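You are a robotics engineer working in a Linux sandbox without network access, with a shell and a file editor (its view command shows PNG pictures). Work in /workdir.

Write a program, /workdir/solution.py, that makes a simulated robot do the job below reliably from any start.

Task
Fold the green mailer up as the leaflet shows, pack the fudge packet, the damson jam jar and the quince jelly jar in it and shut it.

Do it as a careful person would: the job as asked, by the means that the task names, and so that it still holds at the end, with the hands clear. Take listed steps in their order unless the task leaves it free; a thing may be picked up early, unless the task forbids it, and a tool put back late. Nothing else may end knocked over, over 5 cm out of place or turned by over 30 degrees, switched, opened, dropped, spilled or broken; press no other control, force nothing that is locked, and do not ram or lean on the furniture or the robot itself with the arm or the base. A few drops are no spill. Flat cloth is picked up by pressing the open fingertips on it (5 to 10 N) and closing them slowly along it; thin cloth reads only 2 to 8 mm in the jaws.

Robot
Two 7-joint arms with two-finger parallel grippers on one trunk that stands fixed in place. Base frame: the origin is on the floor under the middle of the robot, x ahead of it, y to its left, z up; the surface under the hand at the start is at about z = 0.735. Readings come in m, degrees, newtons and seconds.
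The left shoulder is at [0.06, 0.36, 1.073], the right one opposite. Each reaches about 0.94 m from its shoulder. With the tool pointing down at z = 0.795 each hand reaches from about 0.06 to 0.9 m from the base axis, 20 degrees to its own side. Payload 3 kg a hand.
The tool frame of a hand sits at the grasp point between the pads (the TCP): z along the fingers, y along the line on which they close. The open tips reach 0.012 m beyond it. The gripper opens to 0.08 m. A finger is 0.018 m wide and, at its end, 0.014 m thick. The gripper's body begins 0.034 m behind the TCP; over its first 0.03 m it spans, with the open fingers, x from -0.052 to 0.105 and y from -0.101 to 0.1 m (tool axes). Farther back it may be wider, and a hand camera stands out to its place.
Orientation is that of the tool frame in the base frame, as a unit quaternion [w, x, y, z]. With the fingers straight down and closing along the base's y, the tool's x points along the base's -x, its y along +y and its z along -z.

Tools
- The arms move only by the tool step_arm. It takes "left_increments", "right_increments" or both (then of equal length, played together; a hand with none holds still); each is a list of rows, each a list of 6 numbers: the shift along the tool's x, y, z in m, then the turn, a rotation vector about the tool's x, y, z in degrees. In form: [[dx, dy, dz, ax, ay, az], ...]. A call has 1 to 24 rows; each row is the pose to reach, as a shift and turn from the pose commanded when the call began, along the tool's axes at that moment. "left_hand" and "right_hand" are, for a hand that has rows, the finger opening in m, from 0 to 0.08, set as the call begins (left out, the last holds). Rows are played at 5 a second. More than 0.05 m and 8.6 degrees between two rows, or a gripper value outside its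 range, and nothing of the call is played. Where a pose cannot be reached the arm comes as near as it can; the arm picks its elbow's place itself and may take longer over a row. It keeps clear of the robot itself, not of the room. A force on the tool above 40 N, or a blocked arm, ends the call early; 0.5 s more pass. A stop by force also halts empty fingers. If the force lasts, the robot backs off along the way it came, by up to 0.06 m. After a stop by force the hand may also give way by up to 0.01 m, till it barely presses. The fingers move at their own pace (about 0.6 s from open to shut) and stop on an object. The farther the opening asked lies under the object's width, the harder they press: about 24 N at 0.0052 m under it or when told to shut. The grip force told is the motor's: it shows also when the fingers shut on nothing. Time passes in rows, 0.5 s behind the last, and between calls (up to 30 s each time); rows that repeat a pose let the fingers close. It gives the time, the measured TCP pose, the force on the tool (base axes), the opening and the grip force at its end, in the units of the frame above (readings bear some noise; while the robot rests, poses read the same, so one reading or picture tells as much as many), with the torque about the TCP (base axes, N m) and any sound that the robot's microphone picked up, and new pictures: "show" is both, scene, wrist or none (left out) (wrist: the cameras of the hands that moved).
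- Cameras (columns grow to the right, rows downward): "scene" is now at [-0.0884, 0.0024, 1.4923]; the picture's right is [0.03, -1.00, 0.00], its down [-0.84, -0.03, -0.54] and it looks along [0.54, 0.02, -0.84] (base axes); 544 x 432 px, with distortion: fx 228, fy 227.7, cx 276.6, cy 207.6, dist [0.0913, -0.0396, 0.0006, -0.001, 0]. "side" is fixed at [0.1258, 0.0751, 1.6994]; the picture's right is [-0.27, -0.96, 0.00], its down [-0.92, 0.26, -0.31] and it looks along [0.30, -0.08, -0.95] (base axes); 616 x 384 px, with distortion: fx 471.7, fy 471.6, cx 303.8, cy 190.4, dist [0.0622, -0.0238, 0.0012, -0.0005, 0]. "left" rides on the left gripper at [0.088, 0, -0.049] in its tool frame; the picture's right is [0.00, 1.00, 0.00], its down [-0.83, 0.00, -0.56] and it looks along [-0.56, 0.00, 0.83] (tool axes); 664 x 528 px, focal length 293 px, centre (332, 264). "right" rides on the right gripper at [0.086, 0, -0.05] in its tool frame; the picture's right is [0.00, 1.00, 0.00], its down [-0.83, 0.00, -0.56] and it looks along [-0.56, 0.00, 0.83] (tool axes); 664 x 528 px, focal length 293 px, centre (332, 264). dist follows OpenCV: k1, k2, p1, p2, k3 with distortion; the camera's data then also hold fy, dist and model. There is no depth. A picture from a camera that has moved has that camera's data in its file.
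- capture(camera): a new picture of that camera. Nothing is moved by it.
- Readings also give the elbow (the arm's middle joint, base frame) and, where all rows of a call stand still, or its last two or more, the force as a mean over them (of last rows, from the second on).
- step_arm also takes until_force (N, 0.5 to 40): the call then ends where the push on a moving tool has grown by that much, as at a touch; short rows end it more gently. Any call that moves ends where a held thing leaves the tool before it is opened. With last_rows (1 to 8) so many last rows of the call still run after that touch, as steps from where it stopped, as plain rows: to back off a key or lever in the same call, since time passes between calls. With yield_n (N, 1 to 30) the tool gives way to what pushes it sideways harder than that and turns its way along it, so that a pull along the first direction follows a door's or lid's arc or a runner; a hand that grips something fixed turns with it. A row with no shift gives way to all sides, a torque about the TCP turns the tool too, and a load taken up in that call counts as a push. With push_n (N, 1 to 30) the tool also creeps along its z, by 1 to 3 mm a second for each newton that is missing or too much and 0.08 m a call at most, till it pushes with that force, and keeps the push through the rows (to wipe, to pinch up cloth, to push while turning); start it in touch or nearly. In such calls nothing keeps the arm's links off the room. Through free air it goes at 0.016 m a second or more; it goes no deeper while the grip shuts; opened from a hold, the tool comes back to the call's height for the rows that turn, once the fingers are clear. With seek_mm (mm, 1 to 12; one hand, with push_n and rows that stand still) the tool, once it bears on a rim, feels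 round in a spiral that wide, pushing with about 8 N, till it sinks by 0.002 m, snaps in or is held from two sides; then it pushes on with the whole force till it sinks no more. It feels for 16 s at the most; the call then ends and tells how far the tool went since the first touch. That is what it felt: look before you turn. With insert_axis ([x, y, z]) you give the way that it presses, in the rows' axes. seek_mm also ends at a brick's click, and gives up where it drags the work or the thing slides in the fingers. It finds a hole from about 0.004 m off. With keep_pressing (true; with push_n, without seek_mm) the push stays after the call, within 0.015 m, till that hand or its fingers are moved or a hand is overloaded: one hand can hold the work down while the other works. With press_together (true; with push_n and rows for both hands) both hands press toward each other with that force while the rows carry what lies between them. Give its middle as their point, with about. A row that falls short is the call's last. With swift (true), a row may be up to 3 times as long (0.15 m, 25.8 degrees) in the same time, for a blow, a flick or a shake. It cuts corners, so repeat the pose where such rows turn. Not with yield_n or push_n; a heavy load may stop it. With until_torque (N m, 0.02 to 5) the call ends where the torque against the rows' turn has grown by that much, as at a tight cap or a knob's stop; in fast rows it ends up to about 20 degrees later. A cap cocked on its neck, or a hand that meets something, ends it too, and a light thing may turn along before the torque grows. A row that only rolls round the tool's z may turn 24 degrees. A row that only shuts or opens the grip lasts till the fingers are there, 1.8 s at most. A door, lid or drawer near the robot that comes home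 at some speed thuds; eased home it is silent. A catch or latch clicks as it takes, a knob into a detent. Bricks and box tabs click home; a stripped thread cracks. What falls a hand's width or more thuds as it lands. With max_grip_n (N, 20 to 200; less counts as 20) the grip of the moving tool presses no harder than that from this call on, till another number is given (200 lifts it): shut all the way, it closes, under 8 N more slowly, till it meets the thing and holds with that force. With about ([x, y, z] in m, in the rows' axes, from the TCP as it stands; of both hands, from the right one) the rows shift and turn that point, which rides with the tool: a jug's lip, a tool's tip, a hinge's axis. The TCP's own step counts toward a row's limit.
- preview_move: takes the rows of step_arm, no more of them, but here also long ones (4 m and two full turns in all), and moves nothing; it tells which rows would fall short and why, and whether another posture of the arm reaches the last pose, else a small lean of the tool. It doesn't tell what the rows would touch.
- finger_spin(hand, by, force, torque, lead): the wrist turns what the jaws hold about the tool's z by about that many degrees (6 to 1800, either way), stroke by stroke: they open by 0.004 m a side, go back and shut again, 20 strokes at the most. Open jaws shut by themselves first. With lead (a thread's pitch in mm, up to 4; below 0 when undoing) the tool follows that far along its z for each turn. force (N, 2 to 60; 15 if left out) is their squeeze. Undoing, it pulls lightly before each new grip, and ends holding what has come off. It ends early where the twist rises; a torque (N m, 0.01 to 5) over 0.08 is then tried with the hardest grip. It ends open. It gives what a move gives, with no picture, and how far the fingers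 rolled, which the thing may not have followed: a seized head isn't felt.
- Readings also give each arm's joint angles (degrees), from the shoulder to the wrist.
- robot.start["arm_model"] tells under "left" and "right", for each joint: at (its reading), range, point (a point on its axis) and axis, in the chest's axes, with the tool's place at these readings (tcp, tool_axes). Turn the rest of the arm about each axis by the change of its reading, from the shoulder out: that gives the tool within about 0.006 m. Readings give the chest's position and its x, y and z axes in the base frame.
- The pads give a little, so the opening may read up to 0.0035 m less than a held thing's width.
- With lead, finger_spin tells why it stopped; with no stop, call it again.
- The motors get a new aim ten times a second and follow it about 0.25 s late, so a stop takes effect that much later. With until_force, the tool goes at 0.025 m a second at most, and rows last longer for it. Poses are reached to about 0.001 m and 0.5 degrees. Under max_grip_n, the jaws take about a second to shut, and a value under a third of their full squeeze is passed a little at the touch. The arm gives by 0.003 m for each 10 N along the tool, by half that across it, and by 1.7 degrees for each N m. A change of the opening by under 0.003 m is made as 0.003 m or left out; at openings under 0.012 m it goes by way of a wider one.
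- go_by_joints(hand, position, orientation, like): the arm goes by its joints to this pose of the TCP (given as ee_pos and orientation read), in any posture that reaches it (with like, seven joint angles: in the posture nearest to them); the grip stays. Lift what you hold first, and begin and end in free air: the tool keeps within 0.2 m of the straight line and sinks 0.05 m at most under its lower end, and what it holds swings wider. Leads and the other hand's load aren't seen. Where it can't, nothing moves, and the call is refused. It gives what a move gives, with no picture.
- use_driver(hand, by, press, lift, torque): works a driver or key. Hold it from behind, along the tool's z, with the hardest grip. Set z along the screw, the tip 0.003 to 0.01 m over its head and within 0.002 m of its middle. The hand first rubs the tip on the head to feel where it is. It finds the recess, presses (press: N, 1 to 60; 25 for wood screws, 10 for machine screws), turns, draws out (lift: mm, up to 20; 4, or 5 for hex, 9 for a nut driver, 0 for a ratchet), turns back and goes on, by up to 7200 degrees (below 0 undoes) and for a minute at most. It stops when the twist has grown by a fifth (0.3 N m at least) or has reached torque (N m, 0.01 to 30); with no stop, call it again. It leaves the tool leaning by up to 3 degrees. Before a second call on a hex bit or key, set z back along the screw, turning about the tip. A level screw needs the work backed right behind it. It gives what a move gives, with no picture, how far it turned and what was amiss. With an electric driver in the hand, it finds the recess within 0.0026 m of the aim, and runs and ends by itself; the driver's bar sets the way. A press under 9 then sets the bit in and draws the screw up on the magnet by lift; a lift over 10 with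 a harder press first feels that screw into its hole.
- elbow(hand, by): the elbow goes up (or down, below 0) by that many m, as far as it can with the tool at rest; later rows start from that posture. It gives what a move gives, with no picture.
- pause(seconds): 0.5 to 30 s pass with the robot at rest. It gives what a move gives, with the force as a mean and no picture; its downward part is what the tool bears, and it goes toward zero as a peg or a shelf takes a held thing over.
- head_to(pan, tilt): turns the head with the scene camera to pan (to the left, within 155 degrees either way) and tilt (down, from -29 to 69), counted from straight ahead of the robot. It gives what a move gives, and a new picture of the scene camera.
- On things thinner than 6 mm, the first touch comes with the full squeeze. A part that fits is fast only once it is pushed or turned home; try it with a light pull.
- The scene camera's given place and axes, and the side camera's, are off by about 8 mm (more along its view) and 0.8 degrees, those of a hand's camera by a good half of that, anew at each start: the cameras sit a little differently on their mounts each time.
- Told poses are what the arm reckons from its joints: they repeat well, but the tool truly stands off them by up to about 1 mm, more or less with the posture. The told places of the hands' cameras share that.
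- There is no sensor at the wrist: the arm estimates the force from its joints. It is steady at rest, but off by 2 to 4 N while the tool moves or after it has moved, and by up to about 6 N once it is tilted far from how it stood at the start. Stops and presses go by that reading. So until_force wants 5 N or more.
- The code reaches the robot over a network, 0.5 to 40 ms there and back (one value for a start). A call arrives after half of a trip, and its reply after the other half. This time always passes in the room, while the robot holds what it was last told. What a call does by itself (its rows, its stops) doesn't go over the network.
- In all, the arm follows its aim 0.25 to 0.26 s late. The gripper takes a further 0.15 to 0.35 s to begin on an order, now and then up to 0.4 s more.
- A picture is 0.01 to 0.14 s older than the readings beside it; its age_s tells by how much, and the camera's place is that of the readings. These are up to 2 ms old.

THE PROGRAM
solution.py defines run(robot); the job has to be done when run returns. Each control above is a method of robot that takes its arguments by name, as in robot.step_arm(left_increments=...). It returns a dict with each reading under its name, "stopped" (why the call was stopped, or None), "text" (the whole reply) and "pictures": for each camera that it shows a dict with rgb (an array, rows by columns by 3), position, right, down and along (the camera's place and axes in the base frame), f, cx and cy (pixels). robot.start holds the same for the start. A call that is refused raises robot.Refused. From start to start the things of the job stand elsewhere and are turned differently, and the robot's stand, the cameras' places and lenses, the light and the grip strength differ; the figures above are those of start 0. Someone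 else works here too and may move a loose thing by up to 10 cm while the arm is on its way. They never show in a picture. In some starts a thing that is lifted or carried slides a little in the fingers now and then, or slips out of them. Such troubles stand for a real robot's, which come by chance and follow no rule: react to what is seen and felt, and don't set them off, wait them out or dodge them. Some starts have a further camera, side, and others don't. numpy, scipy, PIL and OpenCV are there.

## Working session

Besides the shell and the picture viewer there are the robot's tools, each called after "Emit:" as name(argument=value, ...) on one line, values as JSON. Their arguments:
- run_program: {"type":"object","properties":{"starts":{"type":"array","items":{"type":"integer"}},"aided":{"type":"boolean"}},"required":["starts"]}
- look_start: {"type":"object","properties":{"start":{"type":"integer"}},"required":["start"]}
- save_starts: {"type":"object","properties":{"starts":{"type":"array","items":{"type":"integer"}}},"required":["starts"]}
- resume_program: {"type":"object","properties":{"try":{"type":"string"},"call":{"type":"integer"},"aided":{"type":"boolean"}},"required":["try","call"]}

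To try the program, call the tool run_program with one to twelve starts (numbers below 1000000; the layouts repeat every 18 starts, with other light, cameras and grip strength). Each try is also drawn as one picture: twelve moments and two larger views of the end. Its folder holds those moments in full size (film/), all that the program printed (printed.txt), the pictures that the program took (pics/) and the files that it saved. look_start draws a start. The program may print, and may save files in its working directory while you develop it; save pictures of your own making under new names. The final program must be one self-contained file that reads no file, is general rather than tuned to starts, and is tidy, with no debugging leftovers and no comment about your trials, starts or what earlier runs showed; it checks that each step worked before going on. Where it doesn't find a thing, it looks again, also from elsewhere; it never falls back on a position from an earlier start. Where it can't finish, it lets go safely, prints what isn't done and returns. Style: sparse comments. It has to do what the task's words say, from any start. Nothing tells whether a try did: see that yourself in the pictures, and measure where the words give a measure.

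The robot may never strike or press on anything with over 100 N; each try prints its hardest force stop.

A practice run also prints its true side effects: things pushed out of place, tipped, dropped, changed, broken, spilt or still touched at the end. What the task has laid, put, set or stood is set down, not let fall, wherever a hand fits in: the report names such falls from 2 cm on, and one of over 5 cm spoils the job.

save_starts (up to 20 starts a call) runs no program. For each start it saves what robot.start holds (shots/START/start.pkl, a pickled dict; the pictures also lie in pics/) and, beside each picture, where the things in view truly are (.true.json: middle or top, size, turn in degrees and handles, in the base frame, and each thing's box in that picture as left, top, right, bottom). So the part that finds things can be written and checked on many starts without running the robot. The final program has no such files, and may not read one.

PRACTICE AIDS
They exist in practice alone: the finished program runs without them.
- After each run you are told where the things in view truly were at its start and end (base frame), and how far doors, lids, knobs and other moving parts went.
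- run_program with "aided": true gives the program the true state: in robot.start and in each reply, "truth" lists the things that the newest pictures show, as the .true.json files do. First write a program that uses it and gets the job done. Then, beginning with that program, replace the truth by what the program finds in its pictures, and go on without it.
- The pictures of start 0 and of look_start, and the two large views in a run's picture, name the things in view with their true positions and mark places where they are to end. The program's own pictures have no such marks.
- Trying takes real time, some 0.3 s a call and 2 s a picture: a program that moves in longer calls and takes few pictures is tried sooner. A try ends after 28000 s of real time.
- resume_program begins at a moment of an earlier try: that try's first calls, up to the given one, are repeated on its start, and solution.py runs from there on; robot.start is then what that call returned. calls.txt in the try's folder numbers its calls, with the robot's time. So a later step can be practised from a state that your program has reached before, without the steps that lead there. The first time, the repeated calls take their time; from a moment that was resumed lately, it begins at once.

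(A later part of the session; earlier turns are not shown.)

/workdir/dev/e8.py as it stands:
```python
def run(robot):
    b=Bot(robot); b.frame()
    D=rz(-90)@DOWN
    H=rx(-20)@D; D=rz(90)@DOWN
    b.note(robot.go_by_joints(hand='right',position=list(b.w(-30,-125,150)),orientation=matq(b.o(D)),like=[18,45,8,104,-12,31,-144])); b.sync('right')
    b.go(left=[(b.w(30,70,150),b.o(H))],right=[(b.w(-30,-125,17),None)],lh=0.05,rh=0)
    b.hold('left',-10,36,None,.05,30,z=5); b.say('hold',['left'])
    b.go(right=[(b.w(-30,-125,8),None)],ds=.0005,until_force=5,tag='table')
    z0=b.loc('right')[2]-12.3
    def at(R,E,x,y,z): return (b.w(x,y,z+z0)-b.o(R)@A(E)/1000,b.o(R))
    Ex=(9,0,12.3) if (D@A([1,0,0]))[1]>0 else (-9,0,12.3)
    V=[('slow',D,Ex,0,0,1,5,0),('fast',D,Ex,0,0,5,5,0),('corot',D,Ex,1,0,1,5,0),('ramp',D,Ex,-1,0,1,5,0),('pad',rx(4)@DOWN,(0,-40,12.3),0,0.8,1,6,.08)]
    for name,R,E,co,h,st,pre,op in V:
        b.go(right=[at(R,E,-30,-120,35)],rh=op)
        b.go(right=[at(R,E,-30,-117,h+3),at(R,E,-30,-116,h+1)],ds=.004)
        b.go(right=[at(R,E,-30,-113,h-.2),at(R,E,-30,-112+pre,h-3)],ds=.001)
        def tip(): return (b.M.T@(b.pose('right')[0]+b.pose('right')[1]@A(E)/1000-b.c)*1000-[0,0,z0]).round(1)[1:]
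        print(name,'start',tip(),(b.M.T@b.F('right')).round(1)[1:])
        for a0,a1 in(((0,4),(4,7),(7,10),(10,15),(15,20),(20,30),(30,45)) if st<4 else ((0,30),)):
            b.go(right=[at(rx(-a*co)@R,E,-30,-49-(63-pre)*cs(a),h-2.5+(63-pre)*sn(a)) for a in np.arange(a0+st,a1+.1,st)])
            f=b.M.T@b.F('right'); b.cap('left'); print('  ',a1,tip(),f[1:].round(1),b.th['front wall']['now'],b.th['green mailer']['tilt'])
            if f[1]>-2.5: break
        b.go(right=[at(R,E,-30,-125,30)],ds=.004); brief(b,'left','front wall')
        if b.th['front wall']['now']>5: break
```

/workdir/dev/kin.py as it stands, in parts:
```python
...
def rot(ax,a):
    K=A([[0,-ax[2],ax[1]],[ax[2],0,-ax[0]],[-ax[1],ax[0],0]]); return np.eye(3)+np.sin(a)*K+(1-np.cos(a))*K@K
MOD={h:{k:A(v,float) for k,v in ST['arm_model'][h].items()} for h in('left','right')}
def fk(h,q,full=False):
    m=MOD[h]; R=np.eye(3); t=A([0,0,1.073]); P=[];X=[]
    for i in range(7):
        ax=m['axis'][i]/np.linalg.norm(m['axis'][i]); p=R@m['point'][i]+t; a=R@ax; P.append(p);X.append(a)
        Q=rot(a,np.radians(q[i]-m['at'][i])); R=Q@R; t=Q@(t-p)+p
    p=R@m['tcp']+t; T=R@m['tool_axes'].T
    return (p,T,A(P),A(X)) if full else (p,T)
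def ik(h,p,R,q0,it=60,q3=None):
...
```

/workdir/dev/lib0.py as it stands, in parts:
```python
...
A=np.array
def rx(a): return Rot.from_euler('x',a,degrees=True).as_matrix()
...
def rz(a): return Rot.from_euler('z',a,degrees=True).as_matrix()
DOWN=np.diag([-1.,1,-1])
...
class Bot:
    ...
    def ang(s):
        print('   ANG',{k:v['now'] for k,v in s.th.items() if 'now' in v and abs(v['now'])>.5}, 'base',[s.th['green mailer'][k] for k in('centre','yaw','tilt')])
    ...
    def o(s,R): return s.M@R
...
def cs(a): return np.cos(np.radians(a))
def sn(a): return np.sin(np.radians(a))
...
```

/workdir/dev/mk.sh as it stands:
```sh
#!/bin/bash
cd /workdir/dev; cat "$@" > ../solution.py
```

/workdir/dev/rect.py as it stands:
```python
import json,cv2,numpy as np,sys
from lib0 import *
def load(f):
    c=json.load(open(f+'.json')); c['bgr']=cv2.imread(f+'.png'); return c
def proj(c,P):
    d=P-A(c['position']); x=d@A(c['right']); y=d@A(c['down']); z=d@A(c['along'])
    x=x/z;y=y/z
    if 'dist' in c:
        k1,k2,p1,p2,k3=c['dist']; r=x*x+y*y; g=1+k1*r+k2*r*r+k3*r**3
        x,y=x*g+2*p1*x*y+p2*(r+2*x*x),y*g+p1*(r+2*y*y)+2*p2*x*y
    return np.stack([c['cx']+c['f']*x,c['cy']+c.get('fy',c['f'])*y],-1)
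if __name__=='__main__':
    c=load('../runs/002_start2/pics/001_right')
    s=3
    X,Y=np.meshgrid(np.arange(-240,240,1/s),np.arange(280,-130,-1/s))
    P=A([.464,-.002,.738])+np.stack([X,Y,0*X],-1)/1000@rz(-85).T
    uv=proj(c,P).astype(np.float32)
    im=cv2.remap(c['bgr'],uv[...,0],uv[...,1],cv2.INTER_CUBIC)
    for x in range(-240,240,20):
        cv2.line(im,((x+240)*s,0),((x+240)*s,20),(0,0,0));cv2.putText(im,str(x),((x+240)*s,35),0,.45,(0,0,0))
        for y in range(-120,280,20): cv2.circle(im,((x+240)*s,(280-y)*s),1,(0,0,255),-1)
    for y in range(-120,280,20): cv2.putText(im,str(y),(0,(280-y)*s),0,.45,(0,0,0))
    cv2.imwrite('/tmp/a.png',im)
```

```bash
cd /workdir/dev; python3 - <<'E'
import json,glob,pickle
import numpy as np
T={}
for f in glob.glob('../shots/2/pics/*.true.json'):
    d=json.load(open(f)); d=d.get('things',d) if isinstance(d,dict) else d
    for x in d: T[x['name']]=x
for k,v in T.items():
    if 'mailer' in k and ('left' not in k): print(k[13:],{a:b for a,b in v.items() if a not in('name','box')})
from kin import *
p,R,P,X=fk('left',[0,0,0,90,0,90,0],True); print(p.round(3),R.round(2).tolist()); print(P.round(4)); print(X.round(2))
E
ls ../runs/022_start13/film ../runs/022_start13/pics | head -30
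```

```text
 {'centre': [0.464, -0.002, 0.736], 'size': [0.181, 0.098, 0.003], 'yaw': -85.0, 'tilt': 0, 'foot_top_z': [0.735, 0.738]}
inside {'top': [0.468, -0.002, 0.738], 'size': [0.137, 0.071], 'yaw': -85.0}
right inner wall {'centre': [0.481, -0.193, 0.736], 'handles': [[0.483, -0.216, 0.736]], 'moves': 'turns', 'axis': [-1.0, -0.09, 0.0], 'pivot': [0.478, -0.162, 0.736], 'now': -0.0, 'shut_open': [90.0, 0.0]}
right wall top {'centre': [0.478, -0.159, 0.736], 'moves': 'turns', 'axis': [-1.0, -0.09, 0.0], 'pivot': [0.478, -0.155, 0.736], 'now': -0.0, 'shut_open': [90.0, 0.0]}
right outer wall {'centre': [0.475, -0.124, 0.736], 'moves': 'turns', 'axis': [-1.0, -0.09, 0.0], 'pivot': [0.472, -0.093, 0.736], 'now': -0.0, 'shut_open': [90.0, 0.0]}
right back ear {'centre': [0.553, -0.104, 0.736], 'handles': [[0.55, -0.12, 0.736]], 'moves': 'turns', 'axis': [-1.0, -0.09, 0.0], 'pivot': [0.553, -0.082, 0.736], 'now': 0.0, 'shut_open': [90.0, 0.0]}
right front ear {'centre': [0.395, -0.118, 0.736], 'handles': [[0.4, -0.133, 0.736]], 'moves': 'turns', 'axis': [-1.0, -0.09, 0.0], 'pivot': [0.391, -0.096, 0.736], 'now': -0.0, 'shut_open': [90.0, 0.0]}
[0.615 0.36  1.265] [[-1.0, -0.0, -0.0], [-0.0, 1.0, 0.0], [0.0, 0.0, -1.0]]
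[[0.06   0.36   1.073 ]
 [0.06   0.36   1.073 ]
 [0.06   0.36   1.389 ]
 [0.1424 0.36   1.389 ]
 [0.5265 0.36   1.4715]
 [0.5265 0.36   1.4715]
 [0.6145 0.36   1.3646]]
[[ 0.  0. -1.]
 [ 0.  1.  0.]
 [ 0.  0. -1.]
 [ 0.  1. -0.]
 [-1. -0. -0.]
 [ 0.  1.  0.]
 [ 0. -0.  1.]]
../runs/022_start13/film:
00_53s.png
01_59s.png
02_59s.png
03_64s.png
04_71s.png
05_71s.png
06_76s.png
07_76s.png
08_81s.png
09_88s.png
10_88s.png
11_90s.png

../runs/022_start13/pics:
051_left.json
051_left.png
053_left.json
053_left.png
057_left.json
057_left.png
059_left.json
059_left.png
062_left.json
062_left.png
064_left.json
064_left.png
066_left.json
066_left.png
070_left.json
```

```bash
cd /workdir/dev; cat > geo.py <<'E'
"""offline geometric model, box frame in mm"""
import numpy as np, mujoco, cv2, itertools
from lib0 import *
import kin
def box(x0,x1,y0,y1,z0,z1): return A(list(itertools.product((x0,x1),(y0,y1),(z0,z1))),float)
def prism(poly): return A([(x,y,z) for x,y in poly for z in(-1.5,1.5)],float)
def rect(x0,x1,y0,y1): return [(x0,y0),(x1,y0),(x1,y1),(x0,y1)]
mir=lambda P,sx,sy=1:[(sx*x,sy*y) for x,y in P]
EAR=[(87.5,51),(132.5,51),(132.5,94),(105,110),(87.5,110)]
WING=[(80,115),(96,117),(112,126),(126,141),(133,157),(133,181),(80,199)]
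FLAP=[(-74.5,206.6),(74.5,206.6),(74.5,245),(69,258),(56,263),(-56,263),(-69,258),(-74.5,245)]
# name: parent, hinge point, axis, outline
PAN={'base':(None,None,None,rect(-90.8,90.8,-49,49)),
 'front':('base',(0,-49),(-1,0),rect(-87.5,87.5,-112,-49)),
 'back':('base',(0,49),(1,0),rect(-87.5,87.5,49,112)),
 'lid':('back',(0,112),(1,0),rect(-80,80,112,206.6)),
 'flap':('lid',(0,206.6),(1,0),FLAP)}
for n,s in(('L',-1),('R',1)):
    PAN['fe'+n]=('front',(s*87.5,0),(0,-s),mir(EAR,s,-1)); PAN['be'+n]=('back',(s*87.5,0),(0,-s),mir(EAR,s))
    PAN['out'+n]=('base',(s*90.8,0),(0,-s),mir(rect(90.8,153.8,-50,50),s))
    PAN['top'+n]=('out'+n,(s*153.8,0),(0,-s),mir(rect(153.8,160.7,-49,49),s))
    PAN['in'+n]=('top'+n,(s*160.7,0),(0,-s),mir([(160.7,-45),(222,-42.5),(222,42.5),(160.7,45)],s))
    PAN['wing'+n]=('lid',(s*80,0),(0,-s),mir(WING,s))
def panels(ang):
    T={}
    for n,(par,h,ax,_) in PAN.items():
        if par is None: T[n]=(np.eye(3),A([0,0,1.5])); continue
        Q=kin.rot(A([*ax,0.]),np.radians(ang.get(n,0))); h=A([*h,0.]); R,t=T[par]
        T[n]=(R@Q,t+R@(h-Q@h))
    return T
def pt(ang,n,x,y,z=0):
    R,t=panels(ang)[n]; return R@A([x,y,z],float)+t
def cyl(r,z0,z1,n=12): return A([(r*np.cos(a),r*np.sin(a),z) for a in np.arange(n)*2*np.pi/n for z in(z0,z1)])
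HAND={'body':np.vstack([box(-20,20,-100,100,-34,-35),box(-22,22,-101,101,-45,-46),box(-32,32,-100,100,-80,-92),box(-30,30,-85,85,-99,-100)]),
 'plug':box(-52,-25,-17,17,-85,-40),'cam':box(62,110,-22,22,-88,-36),'arm':box(20,70,-13,13,-100,-58),'l7':cyl(45,-100,-262)}
def finger(s): return {'tip':box(-9,9,0,s*14,-6,12.3),'root':np.vstack([box(-9,9,0,s*14,-6,-5),box(-10.5,10.5,0,s*26,-33,-34)])}
PARTS={}
for n,v in PAN.items(): PARTS[n]=prism(v[3])
for h in('left','right'):
    for k,v in HAND.items(): PARTS[h[0]+'.'+k]=v
    for s,n in((1,'P'),(-1,'N')):
        for k,v in finger(s).items(): PARTS[h[0]+'.'+k+n]=v
CAPS={'l6':(50,80),'l6b':(42,88),'l5d':(42,20),'l5t':(30,140),'l5':(60,100),'l4':(60,120),'l3':(60,150),'l2':(62,120),'l1':(65,283)}
x='<mujoco><asset>'+''.join(f'<mesh name="{n}" vertex="{" ".join(map(str,(v/1000).ravel()))}"/>' for n,v in PARTS.items())+'</asset><worldbody>'
x+=''.join(f'<body name="{n}" mocap="true"><geom name="{n}" type="mesh" mesh="{n}"/></body>' for n in PARTS)
x+=''.join(f'<body name="{h}.{n}" mocap="true"><geom name="{h}.{n}" type="capsule" size="{r/1000} {l/2000}"/></body>' for h in'lr' for n,(r,l) in CAPS.items())
M=mujoco.MjModel.from_xml_string(x+'</worldbody></mujoco>'); Dd=mujoco.MjData(M)
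GID={M.geom(i).name:i for i in range(M.ngeom)}
POSE={}
_q=np.zeros(4)
def put(n,R,t):
    POSE[n]=(R,t); i=M.body_mocapid[M.geom_bodyid[GID[n]]]; Dd.mocap_pos[i]=t/1000; mujoco.mju_mat2Quat(_q,np.ascontiguousarray(R).ravel()); Dd.mocap_quat[i]=_q
def zframe(z):
    z=z/np.linalg.norm(z); x=np.cross(z,[0,0,1.] if abs(z[2])<.9 else [1.,0,0]); x/=np.linalg.norm(x); return A([x,np.cross(z,x),z]).T
class Scene:
    def __init__(s,cx=.48,cy=0,yaw=-90): s.c=A([cx,cy,.735]); s.M=rz(yaw); s.q={}; s.has=set(); s.box({})
    def box(s,ang):
        s.ang=dict(ang)
        for n,(R,t) in panels(ang).items(): put(n,R,t)
    def hand(s,h,p,R,op=0):
        p=A(p,float); s.has.add(h)
        for k in HAND: put(h[0]+'.'+k,R,p)
        for g,n in((1,'P'),(-1,'N')):
            for k in('tip','root'): put(h[0]+'.'+k+n,R,p+R[:,1]*g*op/2)
    def arm(s,h,q):
        s.q[h]=q; p,R,P,X=kin.fk(h,q,True); P=(P-s.c)@s.M*1000; X=X@s.M; W=P[5]; f=-X[4]; o=np.cross(X[5],X[6]); o*=np.sign(o@(P[6]-W)); u=-X[2]
        C={'l6':(W+30*X[5],X[5]),'l6b':(W+44*o,o),'l5d':(W+75*X[5],X[5]),'l5t':(W-130*f+78*X[5],f),'l5':(W-260*f,f),'l4':(P[3],X[3]),'l3':(P[1]+171*u,u),'l2':(P[1],X[1]),'l1':(P[1]+191*X[0],X[0])}
        for n,(c,z) in C.items(): put(h[0]+'.'+n,zframe(z),c)
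    def world(s,p,R): return s.c+s.M@A(p,float)/1000,s.M@R
    def solve(s,h,p,R,op=0,q0=None,q3=None):
        s.hand(h,p,R,op); q,e=kin.ik(h,*s.world(p,R),s.q[h] if q0 is None else q0,q3=q3); s.arm(h,q); return q,e
    def parts(s,h,arm=True): return [n for n in POSE if n.startswith(h[0]+'.') and (arm or n[2:] not in CAPS)]
    def dist(s,As,Bs,far=60,skip=()):
        mujoco.mj_kinematics(M,Dd); best=(far,None,None); G=Dd.geom_xpos; rb=M.geom_rbound
        for a in As:
            i=GID[a]
            for b in Bs:
                j=GID[b]
                if (a[2:],b) in skip: continue
                d=G[i]-G[j]
                if (d@d)**.5-rb[i]-rb[j]>best[0]/1000: continue
                d=mujoco.mj_geomDistance(M,Dd,i,j,far/1000,None)*1000
                if d<best[0]-1e-6: best=(round(d,1),a,b)
        return best
    def table(s,As):
        best=(1e3,None)
        for a in As:
            R,t=POSE[a]
            if a[2:] in CAPS: r,l=CAPS[a[2:]]; z=t[2]-abs(R[2,2])*l/2-r+(400 if a[2:]=='l1' else 0)
            else: z=(PARTS[a]@R[2]).min()+t[2]
            if z<best[0]: best=(round(z,1),a)
        return best
def verts(n):
    R,t=POSE[n]
    if n[2:] in CAPS and n[1]=='.':
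        r,l=CAPS[n[2:]]; v=np.vstack([cyl(r,-l/2,l/2),cyl(r*.7,-l/2-r*.7,l/2+r*.7),[[0,0,l/2+r],[0,0,-l/2-r]]])
    else: v=PARTS[n]
    return v@R.T+t
from scipy.spatial import ConvexHull
def render(az=-60,el=30,sc=1.3,ctr=(0,0,80),size=(520,460),names=None):
    f=-A([cs(el)*cs(az),cs(el)*sn(az),sn(el)]); r=A([-sn(az),cs(az),0]); u=np.cross(r,f); W,H=size
    im=np.full((H,W,3),235,np.uint8); zb=np.full((H,W),1e9); yy,xx=np.mgrid[:H,:W]
    for n in names or POSE:
        v=verts(n)-A(ctr); P=np.c_[W/2+sc*v@r,H/2-sc*v@u,v@f]; hull=ConvexHull(v)
        col=A((70,160,70) if n in PAN else (200,140,110) if n[0]=='l' else (110,140,220))*(.55 if n[2:] in('cam','plug','arm') else 1)
        for tri,eq in zip(hull.simplices,hull.equations):
            if eq[:3]@f>-1e-3: continue
            T=P[tri]; x0,y0=np.maximum(T[:,:2].min(0).astype(int),0); x1,y1=np.minimum(T[:,:2].max(0).astype(int)+2,(W,H))
            if x1<=x0 or y1<=y0: continue
            m=np.zeros((y1-y0,x1-x0),np.uint8); cv2.fillConvexPoly(m,np.round((T[:,:2]-(x0,y0))*16).astype(np.int32),1,shift=4)
            c=np.linalg.lstsq(np.c_[T[:,:2],np.ones(3)],T[:,2],rcond=None)[0]; z=np.clip(c[0]*xx[y0:y1,x0:x1]+c[1]*yy[y0:y1,x0:x1]+c[2],T[:,2].min(),T[:,2].max())
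            k=(m>0)&(z<zb[y0:y1,x0:x1]); zb[y0:y1,x0:x1][k]=z[k]; im[y0:y1,x0:x1][k]=col*(.7+.3*eq[:3]@A([.3,-.5,.81]))
    e=np.abs(cv2.Laplacian(np.minimum(zb,500),cv2.CV_64F))>5; im[e]//=2
    return im
def overlay(s,pic,names=None,up=2):
    from rect import load,proj
    c=load(pic); im=cv2.resize(c['bgr'],None,fx=up,fy=up,interpolation=cv2.INTER_CUBIC)
    for n in names or POSE:
        w=s.c+verts(n)@s.M.T/1000
        if ((w-A(c['position']))@A(c['along'])).min()<.02: continue
        uv=(proj(c,w)+.5)*up-.5
        cv2.polylines(im,[cv2.convexHull(uv.astype(np.int32))],True,(0,255,255) if n in PAN else (0,0,255),1)
    return im
E
cat > t1.py <<'E'
from geo import *
s=Scene(.507,-.045,87); s.box({'front':70})
for h,q in(('left',[33,38,9,119,-69,19,103]),('right',[10,46,16,104,-22,33,-137])):
    p,R=kin.fk(h,q); s.hand(h,s.M.T@(p-s.c)*1000,s.M.T@R,50 if h=='left' else 0); s.arm(h,q)
print(s.dist(s.parts('left'),s.parts('right'),200))
D=rz(90)@DOWN
for a in (0,20,27,30,33,36):
    R=rx(-a)@D; p=A([-30,-49-58*cs(a),-2.5+58*sn(a)])-R@A([-9,0,12.3]); q,e=s.solve('right',p,R); print(a,q.round(),s.dist(s.parts('left'),s.parts('right'),200))
cv2.imwrite('/tmp/a.png',np.hstack([render(0,10,.9,(0,0,180)),render(90,35,.6,(0,0,180))]))
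E
python3 t1.py
```

```text
(6.2, 'l.l6', 'r.l5d')
0 [  10.   45.   16.  106.  -22.   32. -136.] (6.0, 'l.l6', 'r.l5d')
20 [  31.   39.   -7.  118.  -41.    8. -111.] (-26.9, 'l.body', 'r.l5t')
27 [ 47.  40. -24. 120. -49.  -1. -97.] (-27.0, 'l.body', 'r.l5t')
30 [ 55.  43. -33. 120. -51.  -5. -91.] (-12.0, 'l.body', 'r.l5t')
33 [ 64.  46. -42. 121. -51. -10. -85.] (-9.3, 'l.l7', 'r.l7')
36 [ 72.  51. -50. 123. -49. -14. -82.] (-23.0, 'l.l7', 'r.l7')
```

View /tmp/a.png

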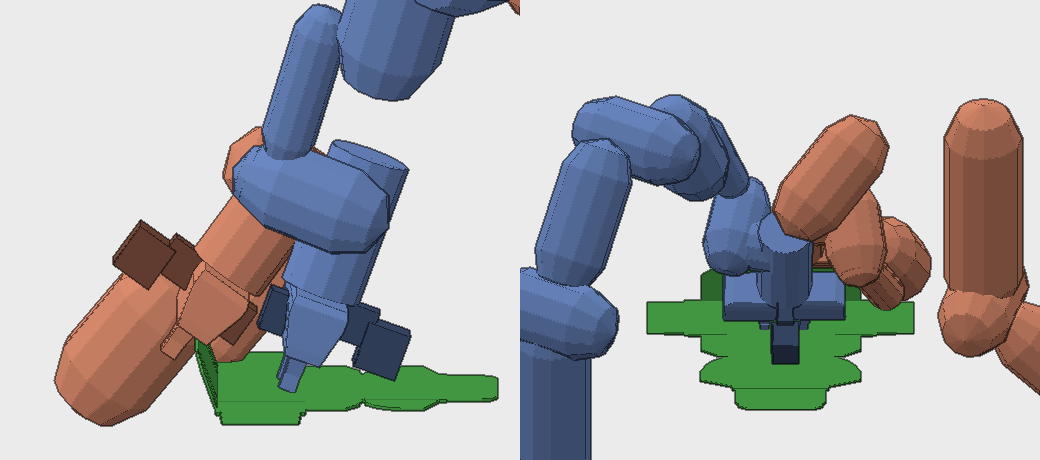

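```bash
cd /workdir/dev; python3 - <<'E'
from kin import *
p,R,P,X=fk('right',[0,0,0,90,0,90,0],True); print(p.round(3),R.round(2).tolist()); print(X.round(2).tolist()); print(MOD['right']['range'].tolist(), MOD['left']['range'].tolist())
E
python3 - <<'E'
s=open('/workdir/dev/geo.py').read()
s=s.replace("X=X@s.M; W=P[5]","X=X@s.M*(1 if h=='left' else A([-1,1,-1,1,-1,1,-1])[:,None]); W=P[5]")
open('/workdir/dev/geo.py','w').write(s)
E
cat >> t1.py <<'E'
import pickle
for k,st in enumerate((13,4)):
    S=pickle.load(open(f'../shots/{st}/start.pkl','rb')); s=Scene(*{13:(.506,-.042,88),4:(.458,.042,40)}[st])
    for h in('left','right'):
        q=S[h+'_joint angles']; p,R=kin.fk(h,q); s.hand(h,s.M.T@(p-s.c)*1000,s.M.T@R,80); s.arm(h,q)
    im=overlay(s,f'../shots/{st}/pics/000_scene',up=1.7); IM=im if k==0 else np.hstack([IM,im])
cv2.imwrite('/tmp/a.png',IM[:500])
E
python3 t1.py
```

```text
[ 0.615 -0.36   1.264] [[-1.0, -0.0, -0.0], [-0.0, 1.0, -0.0], [0.0, -0.0, -1.0]]
[[0.0, 0.0, 1.0], [-0.0, 1.0, 0.0], [0.0, -0.0, 1.0], [-0.0, 1.0, 0.0], [1.0, 0.0, -0.0], [-0.0, 1.0, -0.0], [-0.0, -0.0, -1.0]]
[[-164.0, 164.0], [-99.0, 99.0], [-164.0, 164.0], [6.0, 174.0], [-164.0, 164.0], [-33.0, 179.0], [-209.0, 119.0]] [[-164.0, 164.0], [-99.0, 99.0], [-164.0, 164.0], [6.0, 174.0], [-164.0, 164.0], [-33.0, 179.0], [-209.0, 119.0]]
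(6.2, 'l.l6', 'r.l5d')
0 [  10.   45.   16.  106.  -22.   32. -136.] (6.0, 'l.l6', 'r.l5d')
20 [  31.   39.   -7.  118.  -41.    8. -111.] (-7.5, 'l.l7', 'r.l5d')
27 [ 47.  40. -24. 120. -49.  -1. -97.] (0.0, 'l.plug', 'r.l7')
30 [ 55.  43. -33. 120. -51.  -5. -91.] (-0.4, 'l.l6', 'r.l7')
33 [ 64.  46. -42. 121. -51. -10. -85.] (-9.3, 'l.l7', 'r.l7')
36 [ 72.  51. -50. 123. -49. -14. -82.] (-23.0, 'l.l7', 'r.l7')
```

View /tmp/a.png

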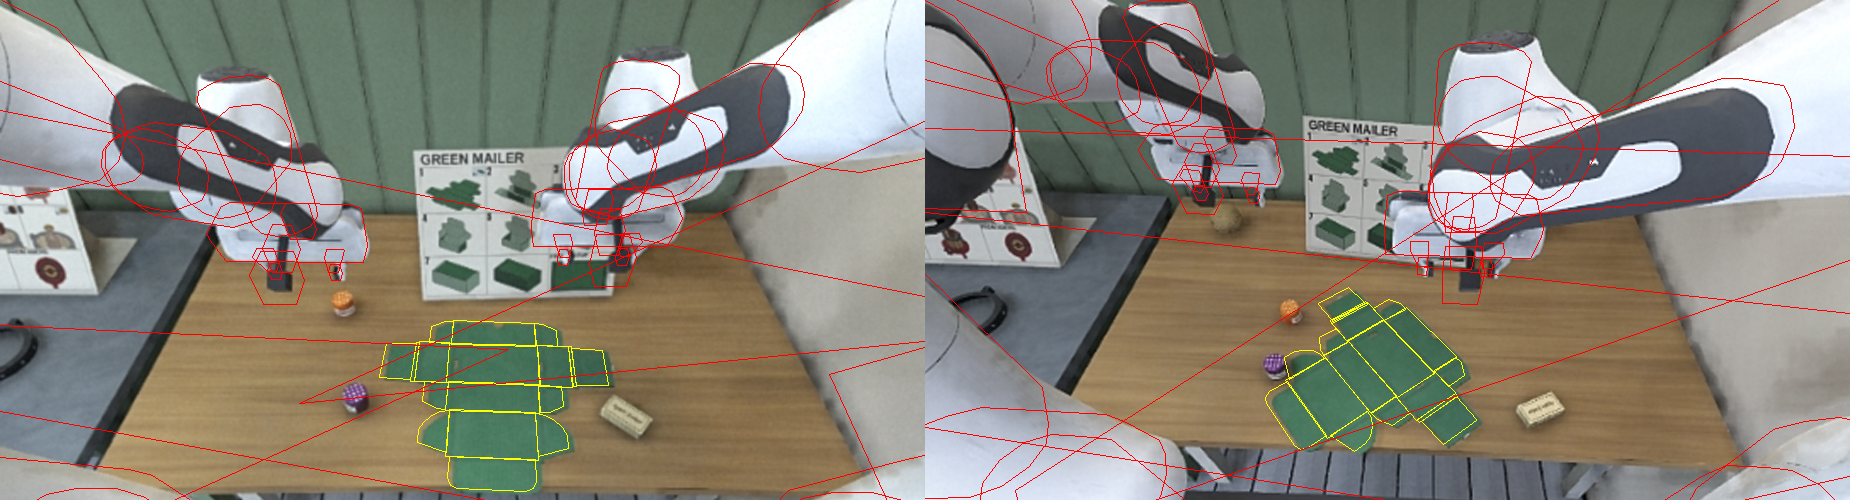

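```bash
cd /workdir/dev; python3 - <<'E'
s=open('/workdir/dev/geo.py').read()
s=s.replace("X=X@s.M*(1 if h=='left' else A([-1,1,-1,1,-1,1,-1])[:,None]); W=P[5]","X=X@s.M*(A([1,1,1,1,1,-1,1]) if h=='left' else A([-1,1,-1,1,-1,1,-1]))[:,None]; W=P[5]")
s=s.replace("'cam':box(62,110,-22,22,-88,-36),'arm':box(20,70,-13,13,-100,-58)","'cam':box(72,108,-16,16,-75,-36),'arm':box(20,80,-9,9,-100,-55)")
open('/workdir/dev/geo.py','w').write(s)
E
python3 t1.py; python3 - <<'E'
import cv2,glob
f=sorted(glob.glob('/workdir/runs/022_start13/pics/*_left.png'))
a=cv2.imread(f[-1]); b=cv2.imread('/workdir/runs/022_start13/film/11_90s.png'); print(a.shape,b.shape)
import numpy as np
b=cv2.resize(b,(int(b.shape[1]*528/b.shape[0]),528))
cv2.imwrite('/tmp/a.png',np.hstack([a,b]))
E
```

```text
(20.2, 'l.l7', 'r.l5d')
0 [  10.   45.   16.  106.  -22.   32. -136.] (10.1, 'l.l7', 'r.l5d')
20 [  31.   39.   -7.  118.  -41.    8. -111.] (-7.5, 'l.l7', 'r.l5d')
27 [ 47.  40. -24. 120. -49.  -1. -97.] (0.0, 'l.plug', 'r.l7')
30 [ 55.  43. -33. 120. -51.  -5. -91.] (0.0, 'l.body', 'r.l7')
33 [ 64.  46. -42. 121. -51. -10. -85.] (-9.3, 'l.l7', 'r.l7')
36 [ 72.  51. -50. 123. -49. -14. -82.] (-23.0, 'l.l7', 'r.l7')
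(528, 664, 3) (400, 640, 3)
```

View /tmp/a.png

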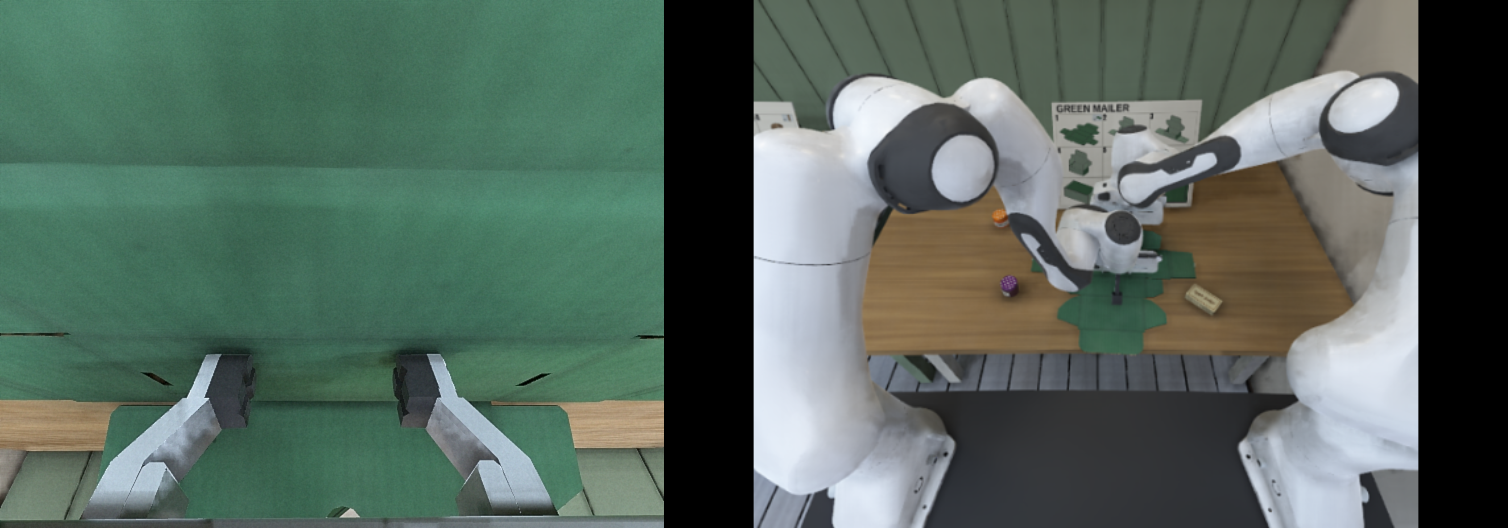

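```bash
cd /workdir/dev; which gcc cc g++ clang; cat > lib1.py <<'E'
import numpy as np, cv2
from scipy.spatial.transform import Rotation as Rot
A=np.array
def cs(a): return np.cos(np.radians(a))
def sn(a): return np.sin(np.radians(a))
def turn(ax,a):
    x,y,z=ax; K=A([[0,-z,y],[z,0,-x],[-y,x,0.]]); return np.eye(3)+sn(a)*K+(1-cs(a))*K@K
def rx(a): return turn((1,0,0),a)
def ry(a): return turn((0,1,0),a)
def rz(a): return turn((0,0,1),a)
DOWN=np.diag([-1.,1,-1])
def qmat(q): return Rot.from_quat([q[1],q[2],q[3],q[0]]).as_matrix()
def matq(R):
    q=Rot.from_matrix(R).as_quat(); return [float(q[3]),*map(float,q[:3])]
def hand(cam,toward=0,lean=0): return turn((-sn(toward),cs(toward),0),lean)@rz(cam-180)@DOWN
HINGE={'front':('base',(0,-49),(-1,0)),'back':('base',(0,49),(1,0)),'lid':('back',(0,112),(1,0)),'flap':('lid',(0,206.6),(1,0))}
for n,s in(('L',-1),('R',1)):
    for k,par,x in(('fe','front',87.5),('be','back',87.5),('out','base',90.8),('top','out'+n,153.8),('in','top'+n,160.7),('wing','lid',80)): HINGE[k+n]=(par,(s*x,0),(0,-s))
def panel(n,ang):
    if n=='base': return np.eye(3),A([0,0,1.5])
    par,h,ax=HINGE[n]; R,t=panel(par,ang); Q=turn((*ax,0),ang.get(n,0)); h=A([*h,0.])
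    return R@Q,t+R@(h-Q@h)
def on(n,ang,x,y,z=0):
    R,t=panel(n,ang); return R@A([x,y,z],float)+t
TIP=12.3
def press(R,n,ang,x,y,side=-1,gap=0,mid=0,half=14):
    """TCP pose at which the fingertips (middle at tool y=mid) touch that face of panel n at its point x,y"""
    Q,t=panel(n,ang); N=Q[:,2]*side
    d=9*abs(N@R[:,0])+half*abs(N@R[:,1])
    return Q@A([x,y,0.])+t+N*(1.5+d+gap)-R@A([0,mid,TIP]),R
TRUE={'base':'green mailer','front':'front wall','back':'back wall','lid':'lid','flap':'tuck flap'}
for n,w in(('L','left'),('R','right')):
    for k,v in(('fe','front ear'),('be','back ear'),('out','outer wall'),('top','wall top'),('in','inner wall'),('wing','lid wing')): TRUE[k+n]=w+' '+v
class Short(Exception): pass
class Bot:
    def __init__(s,robot):
        s.r=robot; s.last=robot.start; s.cmd={}; s.th={}; s.c=A([0,0,.735]); s.M=np.eye(3)
        s.note(robot.start)
        for h in('left','right'): s.sync(h)
    def note(s,o):
        if 'left_ee_pos' in o: s.last=o
        for x in o.get('truth') or (): s.th[x['name'].replace('green mailer ','')]=x
        for k in o:
            if 'sound' in k and o[k]: print('  SOUND',o[k])
        return o
    def wpose(s,h): return A(s.last[h+'_ee_pos']),qmat(s.last[h+'_orientation'])
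    def pose(s,h):
        p,R=s.wpose(h); return s.M.T@(p-s.c)*1000,s.M.T@R
    def aim(s,h):
        p,R=s.cmd[h]; return s.M.T@(p-s.c)*1000,s.M.T@R
    def sync(s,h): s.cmd[h]=s.wpose(h)
    def F(s,h): return s.M.T@A(s.last[h+'_wrist_force'])
    def path(s,h,pts,ds,da):
        p,R=s.cmd[h]; out=[]
        for q,Q in pts:
            q=s.c+s.M@A(q,float)/1000; Q=R if Q is None else s.M@Q
            rv=Rot.from_matrix(R.T@Q).as_rotvec()
            n=max(1,int(np.ceil(max(np.linalg.norm(q-p)*1000/ds,np.degrees(np.linalg.norm(rv))/da)-1e-9)))
            for i in range(1,n+1): out.append((p+(q-p)*i/n,R@Rot.from_rotvec(rv*i/n).as_matrix()))
            p,R=q,Q
        return out
    def go(s,h,pts,ds=40,da=8,op=None,**kw):
        P=s.path(h,pts,ds,da)
        for i in range(0,len(P),24):
            a=dict(kw); p,R=s.cmd[h]
            a[h+'_increments']=[[*map(float,R.T@(q-p)),*map(float,Rot.from_matrix(R.T@Q).as_rotvec(degrees=True))] for q,Q in P[i:i+24]]
            if op is not None and i==0: a[h+'_hand']=op/1000
            o=s.note(s.r.step_arm(**a)); s.cmd[h]=P[i:i+24][-1]
            ex=[l for l in o['text'].split('\n') if not l.startswith(('time','left_','right_','chest','head','left joints','right joints','stops so','truth','stopped in'))]
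            if ex: print('  MSG',' | '.join(ex)[:300])
            if 'as far as the arm can' in o['text']: s.sync(h); raise Short()
            if o['stopped']:
                ('as was asked' in o['stopped']) or print('STOP',o['stopped'][:120])
                s.sync(h); break
        return o
    def by(s,h,d,**kw): return s.go(h,[(s.aim(h)[0]+d,None)],**kw)
    def grip(s,h,op,n=5,**kw): return s.go(h,[s.aim(h)]*n,op=op,**kw)
    def jump(s,h,p,R,like):
        s.note(s.r.go_by_joints(hand=h,position=list(map(float,s.c+s.M@A(p,float)/1000)),orientation=matq(s.M@R),like=list(map(float,like)))); s.sync(h)
    def say(s,tag,*hs):
        for h in hs: print(f"{tag} {h[0]} p={s.pose(h)[0].round(1)} err={(s.pose(h)[0]-s.aim(h)[0]).round(1)} F={s.F(h).round(1)} o={s.last[h+'_opening']*1000:.1f} q={np.round(s.last[h+'_joint angles']).astype(int)}")
    def look(s,tag,*cams):
        for k in s.th: s.th[k]['old']=True
        for c in cams or ('side',): s.note(s.r.capture(camera=c))
        m=s.th['green mailer']
        print(tag,' '.join(f"{k}={s.th[v]['now']}{'?'*s.th[v].get('old',0)}" for k,v in TRUE.items() if abs(s.th.get(v,{}).get('now',0))>1.2),'| base',(s.M.T@(A(m['centre'])-s.c)*1000).round(),m['yaw'],m['tilt'],'?'*m.get('old',0))
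    def ang(s): return {k:s.th[v]['now'] for k,v in TRUE.items() if 'now' in s.th.get(v,{})}
    def frame(s):
        m=s.th['green mailer']; s.c=A([*m['centre'][:2],.735]); s.M=rz(m['yaw'])
    def hold(s,h,x,y,R,op,n=15,z=3):
        low=9*abs(R[2,0])+(14+op/2)*abs(R[2,1]); p=A([x,y,z+low])-R@A([0,0,TIP])
        s.go(h,[(p+[0,0,4],R)],op=op)
        s.go(h,[(p-[0,0,6],R)],ds=.5,until_force=5)
        s.grip(h,None,8,push_n=n,keep_pressing=True)
    def off(s,h,up=30):
        s.sync(h); s.by(h,[0,0,up]); s.sync(h)
E
sed -i 's/from lib0 import/from lib1 import/' geo.py kin.py rect.py
cat >> geo.py <<'E'
TIPS=('tipP','tipN','rootP','rootN')
def report(s,h,tag,touch=(),e=0):
    o='left' if h=='right' else 'right'
    sk={(t,n) for t in TIPS for n in touch}
    a=s.dist(s.parts(h),list(PAN),skip=sk); t=s.dist([h[0]+'.'+k for k in TIPS],touch) if touch else None
    b=s.dist(s.parts(h),s.parts(o),120) if o in s.has else None
    f=lambda r:'-' if r is None or r[1] is None else ' '.join(map(str,r))
    print(f'{tag}: q={s.q[h].round().astype(int)}{" IKERR" if e>1e-3 else ""} box[{f(a)}] touch[{f(t)}] arm[{f(b)}] table{s.table([n for n in s.parts(h) if n[2:] not in TIPS])}')
E
cat > t2.py <<'E'
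from geo import *
s=Scene(.508,-.045,87); ang={'front':71}; s.box(ang)
def wall(a,x,lean,h=45):
    R=rx(90-a)@hand(0,0,lean); return on('front',{'front':a},x,-49-h),R
q,e=s.solve('left',*wall(71,65,15),3,q0=[33,38,9,119,-69,19,20]); report(s,'left','grasp',['front'],e)
q0=[10,46,16,104,-22,33,-47]
for a in (0,30,60,90,110,130):
    ang['feL']=a; s.box(ang); R=rx(19)@hand(180,180,15)
    q,e=s.solve('right',*press(R,'feL',ang,-87.5-30,-49-30),0,q0=q0); q0=q; report(s,'right',f'ear{a}',['feL'],e)
ang['feL']=70
q0=[10,46,16,104,-22,33,-137]
for o,t,l in ((20,5,40),(40,10,40),(60,12,35),(90,15,20),(90,30,0),(90,45,0)):
    ang.update(outL=o,topL=t,inL=t,feL=max(70,o)); s.box(ang); R=hand(270,180,l)
    q,e=s.solve('right',*press(R,'inL',ang,-205,0),0,q0=q0); q0=q; report(s,'right',f'side{o},{t}',['inL'],e)
cv2.imwrite('/tmp/a.png',np.hstack([render(-90,20,1,(0,0,120)),render(200,35,1,(0,0,120))]))
E
python3 t2.py
```

```text
grasp: q=[-13  57  47 101 -23  50 -51] box[7.7 l.rootP feR] touch[-0.0 l.tipP front] arm[-] table(np.float64(37.6), 'l.body')
ear0: q=[-17  42  33 115  -4  43 -70] box[19.6 r.body feL] touch[-2.5 r.rootP feL] arm[106.0 r.plug l.plug] table(np.float64(29.7), 'r.body')
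ear30: q=[-19  40  34 118  -3  42 -71] box[22.2 r.body feL] touch[-0.0 r.tipP feL] arm[110.9 r.plug l.plug] table(np.float64(34.5), 'r.body')
ear60: q=[-19  38  35 122  -2  40 -70] box[20.3 r.tipN front] touch[0.0 r.tipP feL] arm[104.9 r.plug l.plug] table(np.float64(40.5), 'r.body')
ear90: q=[-18  37  36 123  -1  39 -69] box[12.1 r.rootN front] touch[0.0 r.tipP feL] arm[86.2 r.plug l.plug] table(np.float64(44.5), 'r.body')
ear110: q=[-18  37  36 123  -1  39 -68] box[0.0 r.body feL] touch[0.0 r.tipN feL] arm[79.3 r.plug l.plug] table(np.float64(45.5), 'r.body')
ear130: q=[-17  37  36 123  -1  39 -67] box[0.0 r.tipP front] touch[-0.0 r.tipN feL] arm[69.9 r.plug l.plug] table(np.float64(45.8), 'r.body')
side20,5: q=[ -66   52   56  146  -15   12 -181] box[0.0 r.plug inL] touch[-6.3 r.tipN inL] arm[-] table(np.float64(6.6), 'r.body')
side40,10: q=[ -69   48   64  148  -12   13 -177] box[32.0 r.body inL] touch[-0.0 r.tipN inL] arm[-] table(np.float64(49.2), 'r.body')
side60,12: q=[ -64   41   68  149  -10   13 -169] box[0.0 r.body inL] touch[-0.0 r.tipN inL] arm[-] table(np.float64(85.8), 'r.body')
side90,15: q=[ -37   25   58  143   -8   16 -153] box[0.0 r.body inL] touch[-0.0 r.tipN inL] arm[60.7 r.body l.body] table(np.float64(124.1), 'r.body')
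side90,30: q=[  -6   21   35  133  -23   31 -130] box[35.6 r.tipP topL] touch[-0.0 r.tipN inL] arm[7.0 r.body l.body] table(np.float64(146.3), 'r.body')
side90,45: q=[  -2   26   31  131  -28   29 -126] box[29.4 r.tipP topL] touch[-0.0 r.tipP inL] arm[-4.8 r.body l.body] table(np.float64(117.2), 'r.body')which: no gcc in (/usr/local/sbin:/usr/local/bin:/usr/sbin:/usr/bin:/sbin:/bin)
which: no cc in (/usr/local/sbin:/usr/local/bin:/usr/sbin:/usr/bin:/sbin:/bin)
which: no g++ in (/usr/local/sbin:/usr/local/bin:/usr/sbin:/usr/bin:/sbin:/bin)
which: no clang in (/usr/local/sbin:/usr/local/bin:/usr/sbin:/usr/bin:/sbin:/bin)
```

View /tmp/a.png

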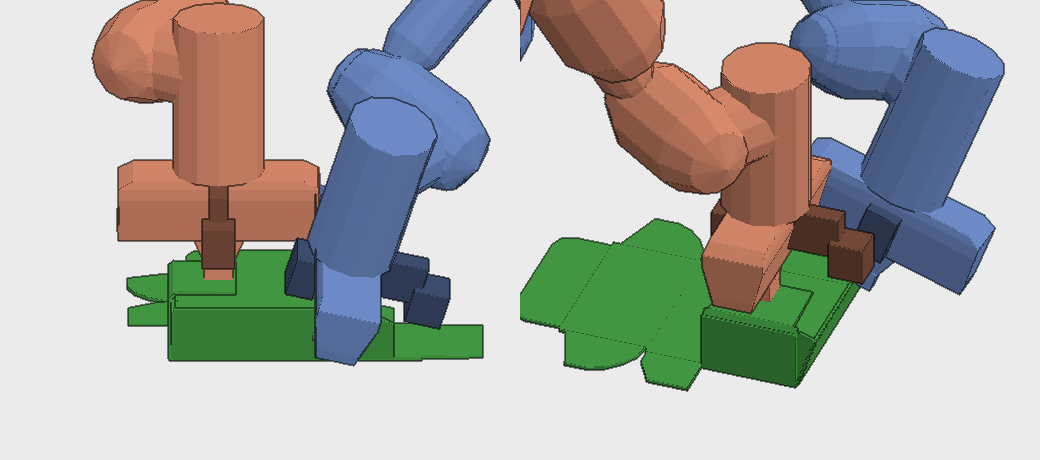

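```bash
cd /workdir/dev; python3 - <<'E'
s=open('geo.py').read()
s=s.replace("""                if d<best[0]-1e-6:""","""                if abs(d)<1e-4: d=hulldist(a,b)
                if d<best[0]-1e-6:""")
s=s.replace("class Scene:","""from scipy.optimize import nnls
def hulldist(a,b):
    U,V=verts(a),verts(b); m=U.mean(0); U=U-m; V=V-m; w=1e4
    K=np.vstack([np.hstack([U.T,-V.T]),w*np.r_[np.ones(len(U)),np.zeros(len(V))],w*np.r_[np.zeros(len(U)),np.ones(len(V))]])
    return float(nnls(K,A([0,0,0,w,w]),maxiter=2000)[1])
class Scene:""").replace("best=(round(z,1),a)","best=(round(float(z),1),a)")
open('geo.py','w').write(s)
E
cat > e10.py <<'E'
def run(robot):
    b=Bot(robot); b.note(robot.capture(camera='left')); b.frame()
    b.by('right',[0,-10,60]); b.go('right',[([-150,-90,150],None)])
    b.off('left',120)
    def wall(a,x=65,lean=20,h=45,up=0):
        R=rx(90-a)@hand(0,0,lean); return on('front',{'front':a},x,-49-h)+[0,0,up],R
    b.go('left',[wall(71,h=110)],op=30); b.go('left',[wall(71)],ds=10); b.grip('left',0); b.by('left',[0,0,-3],ds=1); b.say('grasp','left'); b.look('grasped','left')
    ang={'front':71}; R=rx(19)@hand(180,180,15)
    def ear(a,side=-1,gap=0): return press(R,'feL',{**ang,'feL':a},-87.5-32,-49-30,side,gap)
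    p=ear(0,1,5)[0]; b.go('right',[(p+[0,0,70],R),(p,R)])
    b.go('right',[ear(a,1) for a in np.arange(0,-41,-5)],ds=4); b.say('back','right'); b.look('ear back','right')
    b.go('right',[ear(0,1,5)],ds=5); b.look('rel','right'); b.by('right',[0,0,70])
    p=ear(-35,-1,5)[0]; b.go('right',[(p+[0,0,70],R),(p,R)])
    b.go('right',[ear(a) for a in np.arange(-35,126,5)]); b.say('in','right'); b.look('ear in','right')
    b.go('right',[ear(a) for a in np.arange(125,39,-5)]); b.look('rel','right'); b.by('right',[0,0,80])
    R=hand(270,180,40)
    b.go('left',[wall(71,up=45)],ds=10); b.go('right',[(A([-260,-20,90]),R)]); b.look('lifted','right','side')
    b.say('x','left','right')
E
./mk.sh lib1.py e10.py
```

```text
(no output)
```

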